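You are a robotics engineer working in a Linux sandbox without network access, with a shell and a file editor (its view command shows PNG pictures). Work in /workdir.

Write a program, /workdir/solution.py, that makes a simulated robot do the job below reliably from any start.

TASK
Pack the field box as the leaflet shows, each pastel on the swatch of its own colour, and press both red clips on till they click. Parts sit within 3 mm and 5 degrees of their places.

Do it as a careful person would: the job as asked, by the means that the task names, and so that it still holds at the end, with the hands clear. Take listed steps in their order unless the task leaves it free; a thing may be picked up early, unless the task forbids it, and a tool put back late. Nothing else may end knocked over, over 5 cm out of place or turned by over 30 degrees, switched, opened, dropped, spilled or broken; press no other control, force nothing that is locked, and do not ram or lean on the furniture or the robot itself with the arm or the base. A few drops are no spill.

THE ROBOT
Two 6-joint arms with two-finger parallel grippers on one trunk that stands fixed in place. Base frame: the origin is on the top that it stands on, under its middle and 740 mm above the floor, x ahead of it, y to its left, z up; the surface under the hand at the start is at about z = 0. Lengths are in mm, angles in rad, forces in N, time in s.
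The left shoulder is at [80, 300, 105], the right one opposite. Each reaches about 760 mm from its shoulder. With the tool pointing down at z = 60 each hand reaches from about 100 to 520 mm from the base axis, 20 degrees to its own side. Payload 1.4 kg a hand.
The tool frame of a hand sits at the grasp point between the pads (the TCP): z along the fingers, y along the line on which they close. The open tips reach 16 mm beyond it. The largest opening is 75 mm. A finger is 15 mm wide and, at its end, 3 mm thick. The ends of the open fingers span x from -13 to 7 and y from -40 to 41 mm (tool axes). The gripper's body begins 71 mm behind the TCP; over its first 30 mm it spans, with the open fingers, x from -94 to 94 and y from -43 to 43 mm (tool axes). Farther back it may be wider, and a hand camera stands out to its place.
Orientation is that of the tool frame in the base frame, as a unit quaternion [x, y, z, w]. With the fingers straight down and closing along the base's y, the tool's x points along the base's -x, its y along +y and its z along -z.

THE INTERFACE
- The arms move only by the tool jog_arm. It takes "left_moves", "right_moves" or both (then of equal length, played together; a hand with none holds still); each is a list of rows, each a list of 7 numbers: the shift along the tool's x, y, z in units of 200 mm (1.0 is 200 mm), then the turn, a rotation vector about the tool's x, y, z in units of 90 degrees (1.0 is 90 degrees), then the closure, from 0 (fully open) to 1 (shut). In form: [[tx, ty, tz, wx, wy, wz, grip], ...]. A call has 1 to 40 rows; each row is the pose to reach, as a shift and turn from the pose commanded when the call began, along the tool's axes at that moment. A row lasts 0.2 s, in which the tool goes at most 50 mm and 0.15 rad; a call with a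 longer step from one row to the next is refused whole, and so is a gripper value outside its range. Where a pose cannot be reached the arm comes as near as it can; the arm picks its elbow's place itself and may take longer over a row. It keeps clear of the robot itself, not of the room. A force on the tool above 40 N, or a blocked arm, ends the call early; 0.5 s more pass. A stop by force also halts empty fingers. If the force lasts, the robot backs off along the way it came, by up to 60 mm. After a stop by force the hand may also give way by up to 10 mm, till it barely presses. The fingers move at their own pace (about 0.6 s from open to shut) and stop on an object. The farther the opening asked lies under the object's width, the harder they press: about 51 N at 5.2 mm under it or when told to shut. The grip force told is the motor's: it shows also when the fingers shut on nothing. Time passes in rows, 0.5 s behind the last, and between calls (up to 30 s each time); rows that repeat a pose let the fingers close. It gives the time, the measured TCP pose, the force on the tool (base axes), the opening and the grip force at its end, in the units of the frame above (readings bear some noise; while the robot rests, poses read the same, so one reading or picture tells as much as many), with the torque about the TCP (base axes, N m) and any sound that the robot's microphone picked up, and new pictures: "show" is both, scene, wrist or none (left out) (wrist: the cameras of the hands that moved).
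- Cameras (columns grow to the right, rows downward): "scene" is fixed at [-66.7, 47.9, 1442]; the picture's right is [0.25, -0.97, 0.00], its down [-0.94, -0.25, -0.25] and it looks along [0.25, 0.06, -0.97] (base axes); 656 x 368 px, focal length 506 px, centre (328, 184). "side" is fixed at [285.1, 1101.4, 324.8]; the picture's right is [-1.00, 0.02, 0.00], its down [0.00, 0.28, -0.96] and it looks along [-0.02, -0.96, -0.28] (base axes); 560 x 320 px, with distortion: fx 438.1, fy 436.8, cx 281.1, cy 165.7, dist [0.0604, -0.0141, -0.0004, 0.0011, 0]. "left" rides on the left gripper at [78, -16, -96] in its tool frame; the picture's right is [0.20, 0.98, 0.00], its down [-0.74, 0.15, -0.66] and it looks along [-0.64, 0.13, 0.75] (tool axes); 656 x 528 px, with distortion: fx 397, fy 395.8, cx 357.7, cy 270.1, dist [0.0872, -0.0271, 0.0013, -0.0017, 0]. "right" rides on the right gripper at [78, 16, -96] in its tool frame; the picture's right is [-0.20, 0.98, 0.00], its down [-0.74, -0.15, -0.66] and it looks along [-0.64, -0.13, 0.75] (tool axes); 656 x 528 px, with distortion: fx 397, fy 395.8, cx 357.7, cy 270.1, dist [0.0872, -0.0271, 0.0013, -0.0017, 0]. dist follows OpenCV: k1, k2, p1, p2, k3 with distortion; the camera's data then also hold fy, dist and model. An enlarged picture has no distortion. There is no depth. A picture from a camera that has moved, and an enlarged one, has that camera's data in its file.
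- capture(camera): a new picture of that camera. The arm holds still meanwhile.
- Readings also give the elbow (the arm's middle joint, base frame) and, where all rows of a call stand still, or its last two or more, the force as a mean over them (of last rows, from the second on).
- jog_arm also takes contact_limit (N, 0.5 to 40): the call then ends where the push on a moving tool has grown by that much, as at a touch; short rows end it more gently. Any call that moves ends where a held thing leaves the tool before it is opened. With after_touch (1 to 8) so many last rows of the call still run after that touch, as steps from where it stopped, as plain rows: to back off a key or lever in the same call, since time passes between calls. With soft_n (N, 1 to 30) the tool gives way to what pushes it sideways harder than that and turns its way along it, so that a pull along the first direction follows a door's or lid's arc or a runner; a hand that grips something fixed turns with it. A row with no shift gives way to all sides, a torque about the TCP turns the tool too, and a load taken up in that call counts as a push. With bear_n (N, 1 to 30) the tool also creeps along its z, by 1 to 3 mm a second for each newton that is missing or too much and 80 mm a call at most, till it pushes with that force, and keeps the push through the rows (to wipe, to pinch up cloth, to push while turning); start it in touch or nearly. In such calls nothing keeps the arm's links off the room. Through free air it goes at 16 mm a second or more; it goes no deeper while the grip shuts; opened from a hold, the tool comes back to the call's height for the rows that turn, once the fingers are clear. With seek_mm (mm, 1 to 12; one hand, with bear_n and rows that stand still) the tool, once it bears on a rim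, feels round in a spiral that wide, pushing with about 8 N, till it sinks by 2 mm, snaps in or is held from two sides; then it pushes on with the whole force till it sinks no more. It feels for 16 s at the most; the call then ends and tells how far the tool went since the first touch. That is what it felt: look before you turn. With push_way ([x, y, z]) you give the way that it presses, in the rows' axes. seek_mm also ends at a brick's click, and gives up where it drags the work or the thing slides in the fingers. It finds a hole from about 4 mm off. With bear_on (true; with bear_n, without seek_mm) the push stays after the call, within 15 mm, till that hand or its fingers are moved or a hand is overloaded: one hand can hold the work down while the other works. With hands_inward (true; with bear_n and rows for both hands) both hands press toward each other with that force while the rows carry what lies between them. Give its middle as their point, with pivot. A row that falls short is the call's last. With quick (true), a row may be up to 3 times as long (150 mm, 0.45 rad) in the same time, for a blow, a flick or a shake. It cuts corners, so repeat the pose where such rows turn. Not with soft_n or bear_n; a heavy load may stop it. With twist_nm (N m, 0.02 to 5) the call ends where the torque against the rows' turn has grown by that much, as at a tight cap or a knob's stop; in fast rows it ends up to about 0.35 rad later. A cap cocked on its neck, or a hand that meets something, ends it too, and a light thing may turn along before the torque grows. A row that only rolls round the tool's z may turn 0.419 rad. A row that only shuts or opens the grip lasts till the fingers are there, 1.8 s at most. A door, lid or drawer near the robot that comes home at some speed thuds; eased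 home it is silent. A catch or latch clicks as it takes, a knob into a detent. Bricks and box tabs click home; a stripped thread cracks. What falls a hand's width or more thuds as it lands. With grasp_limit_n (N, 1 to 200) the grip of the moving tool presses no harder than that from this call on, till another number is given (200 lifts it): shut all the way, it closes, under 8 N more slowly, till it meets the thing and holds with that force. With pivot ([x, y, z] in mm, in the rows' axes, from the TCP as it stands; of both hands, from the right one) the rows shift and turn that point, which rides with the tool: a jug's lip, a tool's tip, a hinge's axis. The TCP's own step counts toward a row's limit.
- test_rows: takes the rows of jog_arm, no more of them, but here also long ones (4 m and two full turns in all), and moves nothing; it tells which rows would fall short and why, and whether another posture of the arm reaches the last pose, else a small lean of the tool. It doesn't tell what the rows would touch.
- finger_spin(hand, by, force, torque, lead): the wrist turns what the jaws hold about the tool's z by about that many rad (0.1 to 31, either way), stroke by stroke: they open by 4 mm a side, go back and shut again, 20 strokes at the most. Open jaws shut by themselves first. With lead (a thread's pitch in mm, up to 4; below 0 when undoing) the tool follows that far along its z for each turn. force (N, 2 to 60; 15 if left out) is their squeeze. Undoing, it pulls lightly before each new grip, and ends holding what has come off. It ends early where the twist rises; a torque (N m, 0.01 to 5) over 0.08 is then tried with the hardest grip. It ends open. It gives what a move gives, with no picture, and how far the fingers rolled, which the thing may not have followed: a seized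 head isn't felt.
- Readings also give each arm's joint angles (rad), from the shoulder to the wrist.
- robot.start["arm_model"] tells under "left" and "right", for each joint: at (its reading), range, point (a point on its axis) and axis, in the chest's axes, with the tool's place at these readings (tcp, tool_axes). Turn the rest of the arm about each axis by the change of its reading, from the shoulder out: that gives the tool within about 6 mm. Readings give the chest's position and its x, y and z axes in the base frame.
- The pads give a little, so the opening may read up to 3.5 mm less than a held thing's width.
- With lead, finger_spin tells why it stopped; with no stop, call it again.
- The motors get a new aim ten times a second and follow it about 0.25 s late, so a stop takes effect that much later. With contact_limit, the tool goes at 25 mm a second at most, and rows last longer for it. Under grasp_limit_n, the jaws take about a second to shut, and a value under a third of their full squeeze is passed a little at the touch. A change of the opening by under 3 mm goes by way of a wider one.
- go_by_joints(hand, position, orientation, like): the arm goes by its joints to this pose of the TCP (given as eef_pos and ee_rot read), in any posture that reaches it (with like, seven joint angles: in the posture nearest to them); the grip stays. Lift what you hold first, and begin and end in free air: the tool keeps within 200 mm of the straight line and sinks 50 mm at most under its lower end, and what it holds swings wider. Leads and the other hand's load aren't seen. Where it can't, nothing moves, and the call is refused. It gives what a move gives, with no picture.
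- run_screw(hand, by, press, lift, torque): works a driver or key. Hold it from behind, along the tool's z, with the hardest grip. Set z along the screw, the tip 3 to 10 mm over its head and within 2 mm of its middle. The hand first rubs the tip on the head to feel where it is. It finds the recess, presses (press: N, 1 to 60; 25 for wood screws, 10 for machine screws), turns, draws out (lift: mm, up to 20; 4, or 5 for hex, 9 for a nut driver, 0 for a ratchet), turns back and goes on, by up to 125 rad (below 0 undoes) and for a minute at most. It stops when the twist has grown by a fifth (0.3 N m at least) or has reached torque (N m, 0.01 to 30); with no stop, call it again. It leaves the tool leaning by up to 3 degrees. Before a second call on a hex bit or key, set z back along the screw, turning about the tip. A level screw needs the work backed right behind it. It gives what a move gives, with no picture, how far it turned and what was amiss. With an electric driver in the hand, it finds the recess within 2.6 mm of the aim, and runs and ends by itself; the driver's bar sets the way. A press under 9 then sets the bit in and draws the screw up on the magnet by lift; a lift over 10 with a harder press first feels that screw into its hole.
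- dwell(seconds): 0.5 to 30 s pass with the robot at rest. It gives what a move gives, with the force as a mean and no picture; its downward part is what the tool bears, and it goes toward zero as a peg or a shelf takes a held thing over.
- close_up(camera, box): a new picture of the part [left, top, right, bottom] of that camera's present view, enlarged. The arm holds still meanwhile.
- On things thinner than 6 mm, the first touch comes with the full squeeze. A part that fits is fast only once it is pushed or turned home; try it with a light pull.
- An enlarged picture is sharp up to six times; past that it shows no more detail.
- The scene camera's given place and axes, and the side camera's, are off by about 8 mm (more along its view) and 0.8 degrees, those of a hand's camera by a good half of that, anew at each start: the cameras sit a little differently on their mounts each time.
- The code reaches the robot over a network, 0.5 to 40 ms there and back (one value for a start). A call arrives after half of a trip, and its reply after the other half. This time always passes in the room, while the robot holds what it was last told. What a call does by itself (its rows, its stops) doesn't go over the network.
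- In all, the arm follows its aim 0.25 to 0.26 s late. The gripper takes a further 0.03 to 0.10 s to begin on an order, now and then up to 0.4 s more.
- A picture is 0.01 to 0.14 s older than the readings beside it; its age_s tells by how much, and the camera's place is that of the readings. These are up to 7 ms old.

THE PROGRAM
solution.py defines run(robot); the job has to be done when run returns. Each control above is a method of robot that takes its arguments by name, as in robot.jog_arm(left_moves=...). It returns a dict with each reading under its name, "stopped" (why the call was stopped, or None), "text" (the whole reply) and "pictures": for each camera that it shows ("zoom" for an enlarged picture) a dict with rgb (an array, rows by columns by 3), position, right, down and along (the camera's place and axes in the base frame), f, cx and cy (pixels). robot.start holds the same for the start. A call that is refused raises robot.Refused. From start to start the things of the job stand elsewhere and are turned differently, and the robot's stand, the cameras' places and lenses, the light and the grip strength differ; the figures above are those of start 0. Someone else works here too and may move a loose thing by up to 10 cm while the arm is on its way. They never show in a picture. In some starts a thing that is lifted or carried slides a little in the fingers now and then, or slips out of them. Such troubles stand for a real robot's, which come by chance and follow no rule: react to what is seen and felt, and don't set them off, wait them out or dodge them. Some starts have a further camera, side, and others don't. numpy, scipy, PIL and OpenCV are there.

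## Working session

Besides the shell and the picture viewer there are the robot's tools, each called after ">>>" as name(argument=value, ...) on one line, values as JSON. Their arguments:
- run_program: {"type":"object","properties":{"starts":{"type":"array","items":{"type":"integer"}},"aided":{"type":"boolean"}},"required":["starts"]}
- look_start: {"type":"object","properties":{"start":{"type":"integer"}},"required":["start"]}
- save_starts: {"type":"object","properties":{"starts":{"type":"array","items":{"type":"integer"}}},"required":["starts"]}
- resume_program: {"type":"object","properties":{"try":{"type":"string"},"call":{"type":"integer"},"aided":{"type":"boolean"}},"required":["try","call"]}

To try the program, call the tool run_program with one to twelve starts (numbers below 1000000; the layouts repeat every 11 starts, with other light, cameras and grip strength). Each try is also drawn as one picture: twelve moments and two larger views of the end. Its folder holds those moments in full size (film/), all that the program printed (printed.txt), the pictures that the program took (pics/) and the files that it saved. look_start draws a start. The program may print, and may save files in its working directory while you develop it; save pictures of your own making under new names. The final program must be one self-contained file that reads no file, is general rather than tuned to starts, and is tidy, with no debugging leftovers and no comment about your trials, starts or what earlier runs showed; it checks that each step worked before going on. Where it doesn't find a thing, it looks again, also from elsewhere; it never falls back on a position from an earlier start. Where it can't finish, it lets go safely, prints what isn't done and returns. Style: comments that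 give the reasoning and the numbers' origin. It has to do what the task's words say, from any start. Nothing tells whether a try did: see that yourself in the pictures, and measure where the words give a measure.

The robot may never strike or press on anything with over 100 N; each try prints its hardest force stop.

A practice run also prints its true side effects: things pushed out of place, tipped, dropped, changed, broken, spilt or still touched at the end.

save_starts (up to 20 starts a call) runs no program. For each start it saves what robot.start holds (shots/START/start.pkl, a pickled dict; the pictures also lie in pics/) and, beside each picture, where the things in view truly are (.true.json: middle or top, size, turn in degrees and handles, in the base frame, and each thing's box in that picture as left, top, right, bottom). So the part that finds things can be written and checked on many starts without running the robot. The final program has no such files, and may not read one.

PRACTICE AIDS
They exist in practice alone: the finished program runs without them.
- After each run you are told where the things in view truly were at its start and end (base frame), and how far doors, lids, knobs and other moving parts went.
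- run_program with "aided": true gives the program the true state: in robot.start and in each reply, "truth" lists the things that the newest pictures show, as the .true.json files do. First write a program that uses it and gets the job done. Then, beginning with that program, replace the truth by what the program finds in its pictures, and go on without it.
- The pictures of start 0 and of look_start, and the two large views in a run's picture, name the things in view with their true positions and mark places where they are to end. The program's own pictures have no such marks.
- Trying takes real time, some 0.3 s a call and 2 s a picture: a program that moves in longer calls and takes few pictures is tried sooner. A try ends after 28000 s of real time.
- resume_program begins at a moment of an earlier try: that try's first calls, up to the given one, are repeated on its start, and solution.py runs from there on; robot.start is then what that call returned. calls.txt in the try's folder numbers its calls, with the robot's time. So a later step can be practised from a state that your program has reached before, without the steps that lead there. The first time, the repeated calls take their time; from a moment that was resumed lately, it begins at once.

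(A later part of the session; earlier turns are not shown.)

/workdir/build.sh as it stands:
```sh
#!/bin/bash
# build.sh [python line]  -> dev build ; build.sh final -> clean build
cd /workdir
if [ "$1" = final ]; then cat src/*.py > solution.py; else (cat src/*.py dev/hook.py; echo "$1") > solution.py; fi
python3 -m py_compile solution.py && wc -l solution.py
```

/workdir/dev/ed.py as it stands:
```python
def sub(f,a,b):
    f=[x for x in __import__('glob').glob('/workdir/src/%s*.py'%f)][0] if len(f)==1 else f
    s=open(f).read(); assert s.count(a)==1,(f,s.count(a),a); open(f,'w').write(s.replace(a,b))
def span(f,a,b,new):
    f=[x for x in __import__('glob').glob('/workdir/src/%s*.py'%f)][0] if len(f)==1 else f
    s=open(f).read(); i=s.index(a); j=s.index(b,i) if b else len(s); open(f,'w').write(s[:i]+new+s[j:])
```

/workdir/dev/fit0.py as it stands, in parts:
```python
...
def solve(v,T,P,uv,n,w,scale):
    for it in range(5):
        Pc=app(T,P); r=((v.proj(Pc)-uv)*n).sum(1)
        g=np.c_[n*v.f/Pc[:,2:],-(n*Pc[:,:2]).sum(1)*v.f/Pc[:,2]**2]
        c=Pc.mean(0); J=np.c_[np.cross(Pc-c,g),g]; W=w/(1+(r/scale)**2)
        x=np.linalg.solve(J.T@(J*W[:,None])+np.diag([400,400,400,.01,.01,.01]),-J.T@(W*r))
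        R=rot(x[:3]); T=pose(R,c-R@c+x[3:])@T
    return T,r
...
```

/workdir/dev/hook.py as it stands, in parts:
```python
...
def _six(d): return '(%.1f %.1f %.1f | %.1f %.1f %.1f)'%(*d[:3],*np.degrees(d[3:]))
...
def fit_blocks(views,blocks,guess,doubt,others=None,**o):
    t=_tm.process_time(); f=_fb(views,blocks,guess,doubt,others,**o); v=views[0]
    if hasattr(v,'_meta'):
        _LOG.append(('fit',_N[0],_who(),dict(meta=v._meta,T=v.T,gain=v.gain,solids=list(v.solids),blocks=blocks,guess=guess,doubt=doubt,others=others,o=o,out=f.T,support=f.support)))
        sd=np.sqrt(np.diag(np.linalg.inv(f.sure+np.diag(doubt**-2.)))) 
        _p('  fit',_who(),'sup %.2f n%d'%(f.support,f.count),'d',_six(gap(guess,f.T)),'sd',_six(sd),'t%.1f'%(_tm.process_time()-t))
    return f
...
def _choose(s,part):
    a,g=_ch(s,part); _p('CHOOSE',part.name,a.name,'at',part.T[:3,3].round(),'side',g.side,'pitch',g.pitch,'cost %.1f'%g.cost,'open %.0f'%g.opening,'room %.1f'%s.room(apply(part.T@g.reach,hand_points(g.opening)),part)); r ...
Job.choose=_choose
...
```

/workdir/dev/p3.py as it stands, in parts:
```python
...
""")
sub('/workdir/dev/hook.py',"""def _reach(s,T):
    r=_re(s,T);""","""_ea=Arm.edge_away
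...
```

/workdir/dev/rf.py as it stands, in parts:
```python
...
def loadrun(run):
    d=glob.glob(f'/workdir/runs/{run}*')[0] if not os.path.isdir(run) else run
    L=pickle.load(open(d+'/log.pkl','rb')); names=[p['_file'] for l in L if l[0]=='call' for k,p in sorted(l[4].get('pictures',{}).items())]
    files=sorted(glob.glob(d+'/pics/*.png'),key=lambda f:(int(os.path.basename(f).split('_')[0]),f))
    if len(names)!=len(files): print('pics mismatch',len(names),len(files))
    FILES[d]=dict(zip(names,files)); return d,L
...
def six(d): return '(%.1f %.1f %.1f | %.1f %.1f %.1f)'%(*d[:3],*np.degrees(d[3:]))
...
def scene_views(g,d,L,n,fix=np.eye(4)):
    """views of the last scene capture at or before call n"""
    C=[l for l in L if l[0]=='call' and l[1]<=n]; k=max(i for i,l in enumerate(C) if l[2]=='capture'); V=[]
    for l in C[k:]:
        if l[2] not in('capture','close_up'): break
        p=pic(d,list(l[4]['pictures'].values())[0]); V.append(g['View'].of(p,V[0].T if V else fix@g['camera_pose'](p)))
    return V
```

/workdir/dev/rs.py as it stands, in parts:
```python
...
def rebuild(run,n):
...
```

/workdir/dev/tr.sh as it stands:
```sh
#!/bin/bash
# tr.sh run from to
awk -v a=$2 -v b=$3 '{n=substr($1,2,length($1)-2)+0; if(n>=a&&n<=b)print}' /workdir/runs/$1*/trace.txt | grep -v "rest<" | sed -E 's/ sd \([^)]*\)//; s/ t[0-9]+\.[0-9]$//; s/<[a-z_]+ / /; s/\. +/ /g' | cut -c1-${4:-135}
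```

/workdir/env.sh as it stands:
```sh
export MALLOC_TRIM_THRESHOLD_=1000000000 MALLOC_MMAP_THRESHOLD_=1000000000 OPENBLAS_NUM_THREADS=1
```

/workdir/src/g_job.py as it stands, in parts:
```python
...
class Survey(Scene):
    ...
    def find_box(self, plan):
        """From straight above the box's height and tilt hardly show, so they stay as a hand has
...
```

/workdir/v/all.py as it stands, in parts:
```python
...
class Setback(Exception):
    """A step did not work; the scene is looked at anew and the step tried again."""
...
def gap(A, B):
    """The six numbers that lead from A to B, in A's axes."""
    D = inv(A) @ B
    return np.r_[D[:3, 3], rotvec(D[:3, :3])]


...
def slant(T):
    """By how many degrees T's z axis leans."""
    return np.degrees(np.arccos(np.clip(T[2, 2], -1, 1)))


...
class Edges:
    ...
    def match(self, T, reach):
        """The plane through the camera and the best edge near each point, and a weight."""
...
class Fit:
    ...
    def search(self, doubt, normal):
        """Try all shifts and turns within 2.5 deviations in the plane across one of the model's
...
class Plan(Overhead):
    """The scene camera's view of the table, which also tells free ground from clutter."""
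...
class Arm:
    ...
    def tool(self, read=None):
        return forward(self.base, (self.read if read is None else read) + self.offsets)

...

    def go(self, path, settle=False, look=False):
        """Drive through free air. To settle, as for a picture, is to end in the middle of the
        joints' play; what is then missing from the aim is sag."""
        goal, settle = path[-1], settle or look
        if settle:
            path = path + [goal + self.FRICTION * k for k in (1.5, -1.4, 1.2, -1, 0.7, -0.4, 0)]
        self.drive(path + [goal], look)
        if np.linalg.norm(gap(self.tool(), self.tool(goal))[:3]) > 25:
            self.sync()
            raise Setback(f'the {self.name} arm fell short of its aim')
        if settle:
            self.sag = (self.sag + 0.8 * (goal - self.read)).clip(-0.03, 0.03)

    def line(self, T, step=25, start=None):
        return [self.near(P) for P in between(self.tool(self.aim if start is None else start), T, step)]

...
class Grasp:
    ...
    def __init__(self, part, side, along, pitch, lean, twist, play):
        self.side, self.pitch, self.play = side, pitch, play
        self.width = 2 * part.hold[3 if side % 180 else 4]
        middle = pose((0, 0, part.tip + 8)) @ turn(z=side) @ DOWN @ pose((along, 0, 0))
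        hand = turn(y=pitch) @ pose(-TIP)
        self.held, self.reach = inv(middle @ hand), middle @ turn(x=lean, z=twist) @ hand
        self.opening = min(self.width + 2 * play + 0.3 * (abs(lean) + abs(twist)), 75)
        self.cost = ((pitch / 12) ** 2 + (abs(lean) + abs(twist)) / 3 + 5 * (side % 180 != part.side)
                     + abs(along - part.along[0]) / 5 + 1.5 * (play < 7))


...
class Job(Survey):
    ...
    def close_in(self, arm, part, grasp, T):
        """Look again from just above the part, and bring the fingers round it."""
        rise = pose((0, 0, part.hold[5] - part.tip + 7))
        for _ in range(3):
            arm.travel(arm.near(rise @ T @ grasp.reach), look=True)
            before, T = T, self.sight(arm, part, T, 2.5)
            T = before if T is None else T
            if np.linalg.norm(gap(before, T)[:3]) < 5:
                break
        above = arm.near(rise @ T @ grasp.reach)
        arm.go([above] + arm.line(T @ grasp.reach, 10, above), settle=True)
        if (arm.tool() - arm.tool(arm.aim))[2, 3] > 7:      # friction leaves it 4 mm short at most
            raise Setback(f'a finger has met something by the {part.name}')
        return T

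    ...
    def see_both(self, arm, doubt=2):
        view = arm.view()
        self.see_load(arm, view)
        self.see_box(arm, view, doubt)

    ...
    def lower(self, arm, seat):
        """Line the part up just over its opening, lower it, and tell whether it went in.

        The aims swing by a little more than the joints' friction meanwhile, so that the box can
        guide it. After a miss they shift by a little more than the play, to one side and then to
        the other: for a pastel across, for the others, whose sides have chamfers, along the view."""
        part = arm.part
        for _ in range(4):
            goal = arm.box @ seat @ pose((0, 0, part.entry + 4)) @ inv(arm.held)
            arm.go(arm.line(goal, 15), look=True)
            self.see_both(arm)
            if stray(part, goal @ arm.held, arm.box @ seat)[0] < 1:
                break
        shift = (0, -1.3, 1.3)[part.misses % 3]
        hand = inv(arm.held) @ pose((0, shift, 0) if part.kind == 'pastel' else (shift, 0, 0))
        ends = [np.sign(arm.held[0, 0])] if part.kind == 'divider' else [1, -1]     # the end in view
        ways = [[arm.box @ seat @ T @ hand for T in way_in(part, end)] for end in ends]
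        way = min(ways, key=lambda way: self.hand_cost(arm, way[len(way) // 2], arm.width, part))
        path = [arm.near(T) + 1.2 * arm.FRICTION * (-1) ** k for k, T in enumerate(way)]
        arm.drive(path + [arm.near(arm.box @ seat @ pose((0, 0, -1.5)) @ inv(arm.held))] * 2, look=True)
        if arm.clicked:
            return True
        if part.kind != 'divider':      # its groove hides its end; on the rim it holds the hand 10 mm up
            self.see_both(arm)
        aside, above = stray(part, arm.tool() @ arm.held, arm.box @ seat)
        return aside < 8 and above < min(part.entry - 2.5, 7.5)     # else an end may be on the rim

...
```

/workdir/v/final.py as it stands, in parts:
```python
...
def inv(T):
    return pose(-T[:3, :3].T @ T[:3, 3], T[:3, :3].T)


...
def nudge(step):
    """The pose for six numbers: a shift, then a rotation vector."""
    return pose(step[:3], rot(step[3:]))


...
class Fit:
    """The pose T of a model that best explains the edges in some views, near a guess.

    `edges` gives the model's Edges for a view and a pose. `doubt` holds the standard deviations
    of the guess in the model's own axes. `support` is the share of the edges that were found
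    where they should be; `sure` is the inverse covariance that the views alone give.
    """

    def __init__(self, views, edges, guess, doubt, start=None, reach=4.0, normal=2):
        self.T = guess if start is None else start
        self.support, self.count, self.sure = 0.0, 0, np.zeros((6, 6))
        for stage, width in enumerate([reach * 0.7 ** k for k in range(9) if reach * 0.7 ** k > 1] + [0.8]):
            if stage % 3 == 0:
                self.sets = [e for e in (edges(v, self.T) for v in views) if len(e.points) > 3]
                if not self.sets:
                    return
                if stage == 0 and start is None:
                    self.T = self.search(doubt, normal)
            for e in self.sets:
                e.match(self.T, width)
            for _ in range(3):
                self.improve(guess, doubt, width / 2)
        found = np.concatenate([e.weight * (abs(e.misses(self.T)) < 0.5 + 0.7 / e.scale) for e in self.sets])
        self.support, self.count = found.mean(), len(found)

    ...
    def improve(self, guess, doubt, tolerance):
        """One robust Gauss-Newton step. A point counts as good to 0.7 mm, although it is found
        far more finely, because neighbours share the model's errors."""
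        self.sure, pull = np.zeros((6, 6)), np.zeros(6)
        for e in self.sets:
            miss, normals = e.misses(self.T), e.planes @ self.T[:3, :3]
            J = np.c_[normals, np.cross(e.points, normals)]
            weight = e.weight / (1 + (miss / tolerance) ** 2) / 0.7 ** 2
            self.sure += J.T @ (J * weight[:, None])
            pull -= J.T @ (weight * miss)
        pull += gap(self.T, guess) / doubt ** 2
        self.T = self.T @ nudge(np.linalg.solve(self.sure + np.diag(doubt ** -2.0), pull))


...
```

```bash
cd /workdir/dev; . ../env.sh; cat > /tmp/e4.py <<'EOF'
from ed import *
sub('e', """        if np.linalg.norm(gap(self.tool(), self.tool(goal))[:3]) > 25:
""", """        if np.linalg.norm(self.lag()) > 25:
""")
sub('e', """    def go(self, path, settle=False, look=False):
""", '''    def lag(self):
        """How far the tool is off its aim. Once settled, that is 4 mm at most if nothing holds it."""
        return (self.tool() - self.tool(self.aim))[:3, 3]

    def go(self, path, settle=False, look=False):
''')
sub('h', """        if (arm.tool() - arm.tool(arm.aim))[2, 3] > 7:      # friction leaves it 4 mm short at most
""", """        if arm.lag()[2] > 7:
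""")
sub('h', """            arm.go(arm.line(goal, 15), look=True)
            self.see_both(arm)
""", """            arm.go(arm.line(goal, 15), look=True)
            if np.linalg.norm(arm.lag()[:2]) > 6:
                raise Setback(f'the {part.name} has caught on the box')
            self.see_both(arm)
""")
EOF
PYTHONPATH=. python3 /tmp/e4.py; cd ..; ./build.sh ""; cd dev; cat > t99.py <<'EOF'
from rs import *
for run,n in [('036_start90',412),('036_start91',400),('036_start112',500)]:
    d,L=loadrun(run); sv=[l for l in L if l[0]=='survey' and l[1]<=n]
    j,by=rebuild(run,sv[-1][1])
    prev=[l for l in L if l[0]=='state' and l[1]<sv[-1][1]][-1][2]; j.box=np.array(prev['box']); b=j.box
    mid=j.box[1,3]*.5+100; plan=Plan(scene_views(g,d,L,sv[-1][1],j.fix),(-20,mid-640),(740,mid+640))
    j.find_box(plan); print(run,six(gap(b,j.box)))
EOF
python3 t99.py; ./tr.sh 036_start92 240 262 150 | grep -v fit_within
```

```text
2087 solution.py
036_start90 (-0.9 0.4 -0.3 | -0.3 -0.2 -0.0)
036_start91 (-0.5 0.2 -0.3 | -0.3 0.0 0.0)
036_start112 (-0.3 0.3 -0.2 | -0.0 -0.2 -0.1)
[240] l grip 15 at [456 -2 30.] w16.4 f10
[241] l insert n26 at [283 201 93.] err (-0.6 -0.2 -0.2 | 0.1 0.2 0.2) F [ 1 0 -1.] w16.4 t645
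[241]   fit see_box sup 0.75 n1019 d (0.5 0.0 -0.6 | -0.1 -0.2 0.0)
[241]   fit see_box sup 0.75 n1017 d (0.7 0.1 3.2 | -0.1 -0.3 -0.0)
[241]   fit see_box sup 0.75 n1019 d (0.5 0.0 -0.6 | -0.1 -0.3 0.0)
[241]   fit see_box sup 0.75 n1019 d (0.5 0.0 -4.6 | -0.1 -0.3 0.0)
[242] l lower n11 at [282 201 51.] err (-1.4 0.5 -0.5 | -0.0 0.2 -0.2) F [ 0 -0 0.] w16.4 t649
[242]   fit see_box sup 0.69 n866 d (0.2 0.0 -0.4 | 0.0 -0.1 -0.1)
[242]   fit see_box sup 0.69 n865 d (0.2 0.0 -0.3 | 0.0 -0.1 -0.1)
[242]   fit see_box sup 0.61 n863 d (0.6 0.5 3.4 | -0.4 -0.2 -0.3)
[242]   fit see_box sup 0.69 n866 d (0.3 0.0 -0.4 | 0.0 -0.1 -0.1)
[242]   fit see_box sup 0.70 n863 d (0.1 0.1 -4.3 | 0.0 -0.0 -0.1)
[243] l lower n20 at [285 199 45.] err (1.3 -1.1 6.8 | -0.3 -0.6 0.2) F [-1 -1 4.] w16.4 t654
[243]   fit see_box sup 0.70 n770 d (-0.4 0.8 -0.4 | 0.0 -0.1 0.3)
[243]   fit see_box sup 0.70 n774 d (-0.4 0.8 -0.4 | 0.0 -0.1 0.3)
[243] MISSED blue pastel 2.0 5.4
[244] l lower n9 at [285 201 51.] err (0.7 0.8 -0.3 | -0.0 0.0 0.2) F [ 0 -1 0.] w16.4 t657
[244]   fit see_box sup 0.69 n872 d (-0.4 0.1 -0.2 | 0.1 -0.1 -0.1)
[244]   fit see_box sup 0.68 n863 d (-0.4 0.1 -0.2 | 0.1 -0.1 -0.1)
[244]   fit see_box sup 0.57 n883 d (0.7 1.4 2.8 | -0.3 -0.5 -0.6)
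[244]   fit see_box sup 0.70 n872 d (-0.4 0.1 -0.3 | 0.2 -0.2 -0.0)
[244]   fit see_box sup 0.70 n871 d (-0.5 0.1 -4.2 | 0.1 -0.1 -0.1)
[245] l lower n20 at [284 199 45.] err (-0.8 -1.7 6.3 | -0.4 -0.3 0.1) F [-1 -0 4.] w16.4 t663
[245]   fit see_box sup 0.69 n768 d (0.3 0.2 -0.7 | 0.0 -0.1 0.1)
[245]   fit see_box sup 0.69 n766 d (0.2 0.2 -0.6 | 0.0 -0.1 0.1)
[245]   fit see_box sup 0.58 n789 d (1.6 1.4 2.0 | 0.1 -0.5 -0.4)
[245]   fit see_box sup 0.70 n769 d (0.3 0.2 -0.7 | 0.1 -0.2 0.1)
[245]   fit see_box sup 0.47 n757 d (-2.4 -1.6 -2.4 | 0.5 0.6 0.9)
[245] MISSED blue pastel 1.9 5.4
[246] l lower n9 at [285 200 53.] err (0.0 -0.2 1.2 | -0.0 -0.1 0.3) F [-2 0 -2.] w16.6 t666
[246]   fit see_box sup 0.70 n883 d (-0.1 -0.2 0.0 | 0.0 -0.1 -0.1)
[246]   fit see_box sup 0.70 n883 d (-0.1 -0.2 0.0 | 0.0 -0.1 -0.1)
[246]   fit see_box sup 0.57 n847 d (1.8 1.1 3.0 | -0.3 -0.7 -0.7)
[246]   fit see_box sup 0.71 n883 d (-0.0 -0.2 -0.0 | 0.1 -0.1 -0.1)
[246]   fit see_box sup 0.66 n881 d (-0.1 -0.3 -3.8 | 0.0 -0.1 0.0)
[247] l lower n20 at [286 201 46.] err (2.0 0.8 6.6 | 0.2 -1.3 0.1) F [-1 -1 6.] w16.6 t672
[247]   fit see_box sup 0.68 n779 d (0.5 0.1 -0.5 | 0.0 -0.2 0.0)
[247]   fit see_box sup 0.68 n775 d (0.5 0.1 -0.5 | 0.0 -0.2 0.0)
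[247]   fit see_box sup 0.69 n781 d (0.6 0.1 3.4 | 0.1 -0.2 0.0)
[247]   fit see_box sup 0.69 n779 d (0.6 0.1 -0.6 | 0.1 -0.2 0.0)
[247]   fit see_box sup 0.69 n776 d (0.5 0.1 -4.4 | 0.1 -0.3 0.1)
[247] MISSED blue pastel 2.5 6.6
[248] l set_down n21 at [296 -2 88.] err (-0.4 0.1 -1.3 | 0.1 0.1 -0.1) F [ 2 -1 -0.] w16.6 t681
[249] l set_down n8 at [297 -3 29.] err (0.9 0.0 5.3 | 0.0 -0.4 0.1) F [-0 -1 2.] w16.6 t683
[251] l grip None at [297 -3 27.] w24.5 f0
[252] l rise n4 at [297 -2 82.] err (0.3 0.2 -4.3 | 0.3 0.1 -0.1) F [-1 0 -0.] w24.6 t686
[253] CHOOSE blue pastel left at [295 -5 8.] side 0 pitch 0 cost 0.0 open 31 room 14.0
[254] l approach n10 at [297 -5 87.] err (1.2 -0.7 1.2 | -0.1 -0.1 -0.1) F [-0 -1 -0.] w30.4 t689
[254]   fit sight sup 0.99 n75 d (-1.1 0.2 1.6 | -0.1 -1.0 0.2)
[255] l close_in n10 at [296 -2 49.] err (-0.1 1.1 -1.1 | 0.1 0.2 -0.2) F [ 0 -0 -0.] w30.4 t692
[255]   fit sight sup 0.97 n75 d (-1.0 0.0 0.3 | 0.3 -0.3 0.2)
[256] l close_in n11 at [297 -2 34.] err (-0.3 0.1 -0.1 | 0.1 -0.0 0.1) F [-1 1 -0.] w30.4 t694
[258] l grip 15 at [296 -3 34.] w16.4 f14
[259] l insert n21 at [284 197 96.] err (-0.2 -0.3 0.8 | -0.1 -0.0 0.1) F [ 1 0 -0.] w16.4 t702
[259]   fit see_box sup 0.77 n1007 d (-0.6 -0.9 -0.1 | -0.0 -0.1 -0.3)
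[259]   fit see_box sup 0.77 n1008 d (-0.5 -0.9 3.9 | -0.0 -0.1 -0.3)
[259]   fit see_box sup 0.77 n1008 d (-0.5 -0.9 -0.1 | -0.0 -0.1 -0.3)
[259]   fit see_box sup 0.77 n1006 d (-0.6 -0.9 -4.1 | -0.0 -0.1 -0.3)
[260] l lower n11 at [284 198 55.] err (-0.3 -0.6 -1.1 | -0.0 -0.2 -0.1) F [ 0 -1 -1.] w16.4 t705
[260]   fit see_box sup 0.68 n821 d (0.6 0.3 0.1 | 0.2 -0.2 0.2)
[260]   fit see_box sup 0.67 n825 d (0.6 0.3 0.1 | 0.2 -0.2 0.2)
[260]   fit see_box sup 0.67 n826 d (0.8 0.3 3.9 | 0.3 -0.4 0.2)
[260]   fit see_box sup 0.68 n822 d (0.7 0.3 -0.0 | 0.3 -0.3 0.2)
[260]   fit see_box sup 0.68 n821 d (0.6 0.3 -4.0 | 0.3 -0.3 0.2)
[261] l lower n20 at [285 199 44.] err (0.7 0.5 1.3 | 0.2 -0.1 -0.3) F [-0 -0 1.] w16.4 t711
[261]   fit see_box sup 0.65 n770 d (-0.7 0.2 -0.3 | 0.2 -0.3 0.2)
[261]   fit see_box sup 0.65 n774 d (-0.7 0.1 -0.3 | 0.1 -0.3 0.2)
[261]   fit see_box sup 0.65 n776 d (-0.3 0.2 3.5 | 0.2 -0.5 0.2)
[261]   fit see_box sup 0.64 n771 d (-0.5 0.1 -0.4 | 0.3 -0.4 0.2)
[261]   fit see_box sup 0.51 n778 d (-2.0 -0.8 -2.9 | 0.6 0.5 0.9)
[261] LOWER blue pastel 1.1 -0.0
```

```bash
cd /workdir/dev; . ../env.sh; cat > /tmp/e5.py <<'EOF'
from ed import *
sub('c', """    where they should be; `sure` is the inverse covariance that the views alone give.
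""", """    where they should be, and `count` the number of points on them.
""")
sub('c', """        self.support, self.count, self.sure = 0.0, 0, np.zeros((6, 6))
""", """        self.support, self.count = 0.0, 0
""")
sub('c', """        self.sure, pull = np.zeros((6, 6)), np.zeros(6)
""", """        stiffness, pull = np.diag(doubt ** -2.0), gap(self.T, guess) / doubt ** 2
""")
sub('c', """            self.sure += J.T @ (J * weight[:, None])
""", """            stiffness += J.T @ (J * weight[:, None])
""")
sub('c', """        pull += gap(self.T, guess) / doubt ** 2
        self.T = self.T @ nudge(np.linalg.solve(self.sure + np.diag(doubt ** -2.0), pull))
""", """        self.T = self.T @ nudge(np.linalg.solve(stiffness, pull))
""")
sub('/workdir/dev/hook.py', """        sd=np.sqrt(np.diag(np.linalg.inv(f.sure+np.diag(doubt**-2.)))) 
""", "")
sub('/workdir/dev/hook.py', """'sd',_six(sd),""", "")
EOF
PYTHONPATH=. python3 /tmp/e5.py; python3 t99.py; cd ..; cat src/*.py > /tmp/final.py; python3 -m pyflakes /tmp/final.py 2>&1 | head; python3 - <<'EOF'
import ast,re,collections
s=open('/tmp/final.py').read(); t=ast.parse(s)
names=collections.Counter(re.findall(r'[A-Za-z_]\w*',re.sub(r'#.*','',s)))
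defs=[n.name for n in ast.walk(t) if isinstance(n,(ast.FunctionDef,ast.ClassDef))]
print('unused defs',[d for d in defs if names[d]<2])
st={n.attr for n in ast.walk(t) if isinstance(n,ast.Attribute) and isinstance(n.ctx,ast.Store)}
ld={n.attr for n in ast.walk(t) if isinstance(n,ast.Attribute) and isinstance(n.ctx,ast.Load)}
print('attrs never read',st-ld)
gs={n.id for b in t.body if isinstance(b,ast.Assign) for n in ast.walk(b) if isinstance(n,ast.Name) and isinstance(n.ctx,ast.Store)}
print('globals unused',[g for g in gs if names[g]<2])
for f in ast.walk(t):
    if isinstance(f,ast.FunctionDef):
        a={x.arg for x in f.args.args}; L={n.id for n in ast.walk(f) if isinstance(n,ast.Name) and isinstance(n.ctx,ast.Load)}; S={n.id for n in ast.walk(f) if isinstance(n,ast.Name) and isinstance(n.ctx,ast.Store)}
        u=(a|S)-L-{'self','cls','_'}
        if u: print(f.name,'unused',u)
EOF
grep -n -i "open(\|\.save\|imwrite\|imread\|pickle\|truth\|trial\|earlier\|start [0-9]\|layout\|debug\|print(" /tmp/final.py
```

```text
036_start90 (-0.9 0.4 -0.3 | -0.3 -0.2 -0.0)
036_start91 (-0.5 0.2 -0.3 | -0.3 0.0 0.0)
036_start112 (-0.3 0.3 -0.2 | -0.0 -0.2 -0.1)
python3.13: No module named pyflakes
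unused defs ['run']
attrs never read {'pitch', 'play'}
globals unused []
766:def footprint(blocks, margin, step=6.0):
773:    points = footprint(blocks, 16)
1277:        part, area = arm.part, footprint(arm.part.blocks, 7)
1922:                print('Setback:', trouble)
1960:            print('Not packed:', ', '.join(left))
1962:            print('All is packed, but a clip has not clicked.')
1964:            print('All is packed, and both clips have clicked.')
```

```bash
cd /workdir/dev; . ../env.sh; cat > /tmp/e6.py <<'EOF'
from ed import *
sub('f', """        self.side, self.pitch, self.play = side, pitch, play
        self.width = 2 * part.hold[3 if side % 180 else 4]
""", """        self.side, self.width = side, 2 * part.hold[3 if side % 180 else 4]
""")
sub('/workdir/dev/hook.py', "'pitch',g.pitch,", "'slant %.0f'%(180-slant(g.held)),")
EOF
PYTHONPATH=. python3 /tmp/e6.py; cat > t100.py <<'EOF'
import glob,re,collections
C=collections.Counter(); per=[]; G=collections.Counter()
for d in sorted(glob.glob('/workdir/runs/0[1-9]*')):
    try: T=open(d+'/trace.txt').read().split('\n')
    except: continue
    kind=None; ev=[]; grip=None; n=0
    for k,l in enumerate(T):
        m=re.match(r'\[(\d+)\] CHOOSE (\w+ \w+)',l)
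        if m: kind='pastel' if 'pastel' in m[2] else m[2].split()[0]
        if re.search(r' grip (15|30|45) ',l): n+=1; G[kind]+=1
        if 'SETBACK' in l and ('left the tool' in l or 'left the fingers' in l):
            C[kind]+=1; ev.append((kind,n,re.search(r'row \d+',l)[0] if 'row' in l else '', l.split(']')[0][1:]))
    if ev: per.append((d[-12:],ev))
print(C,G)
for p in per: print(p[0],' '.join('%s#%d(%s)'%(e[0],e[1],e[3]) for e in p[1]))
EOF
python3 t100.py
```

```text
Counter({'pastel': 29}) Counter({'pastel': 1322, 'cover': 249, 'clip': 244, 'divider': 219})
s/016_start5 pastel#0(589)
s/016_start6 pastel#0(172)
s/016_start8 pastel#0(105) pastel#0(747)
/019_start27 pastel#18(329) pastel#19(417)
/026_start36 pastel#10(185)
/026_start39 pastel#11(213) pastel#12(237)
/030_start48 pastel#15(261)
/030_start50 pastel#8(159) pastel#13(241)
/031_start50 pastel#13(229)
/031_start52 pastel#5(112) pastel#12(241) pastel#15(296) pastel#22(409)
/031_start60 pastel#10(182)
/034_start75 pastel#4(90)
035_start112 pastel#10(240) pastel#15(330)
036_start112 pastel#6(159) pastel#12(253) pastel#16(324) pastel#20(395)
/036_start89 pastel#7(137)
/036_start92 pastel#5(106) pastel#7(150) pastel#8(173)
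```

```bash
cd /workdir; ./build.sh ""
```

```text
2084 solution.py
```

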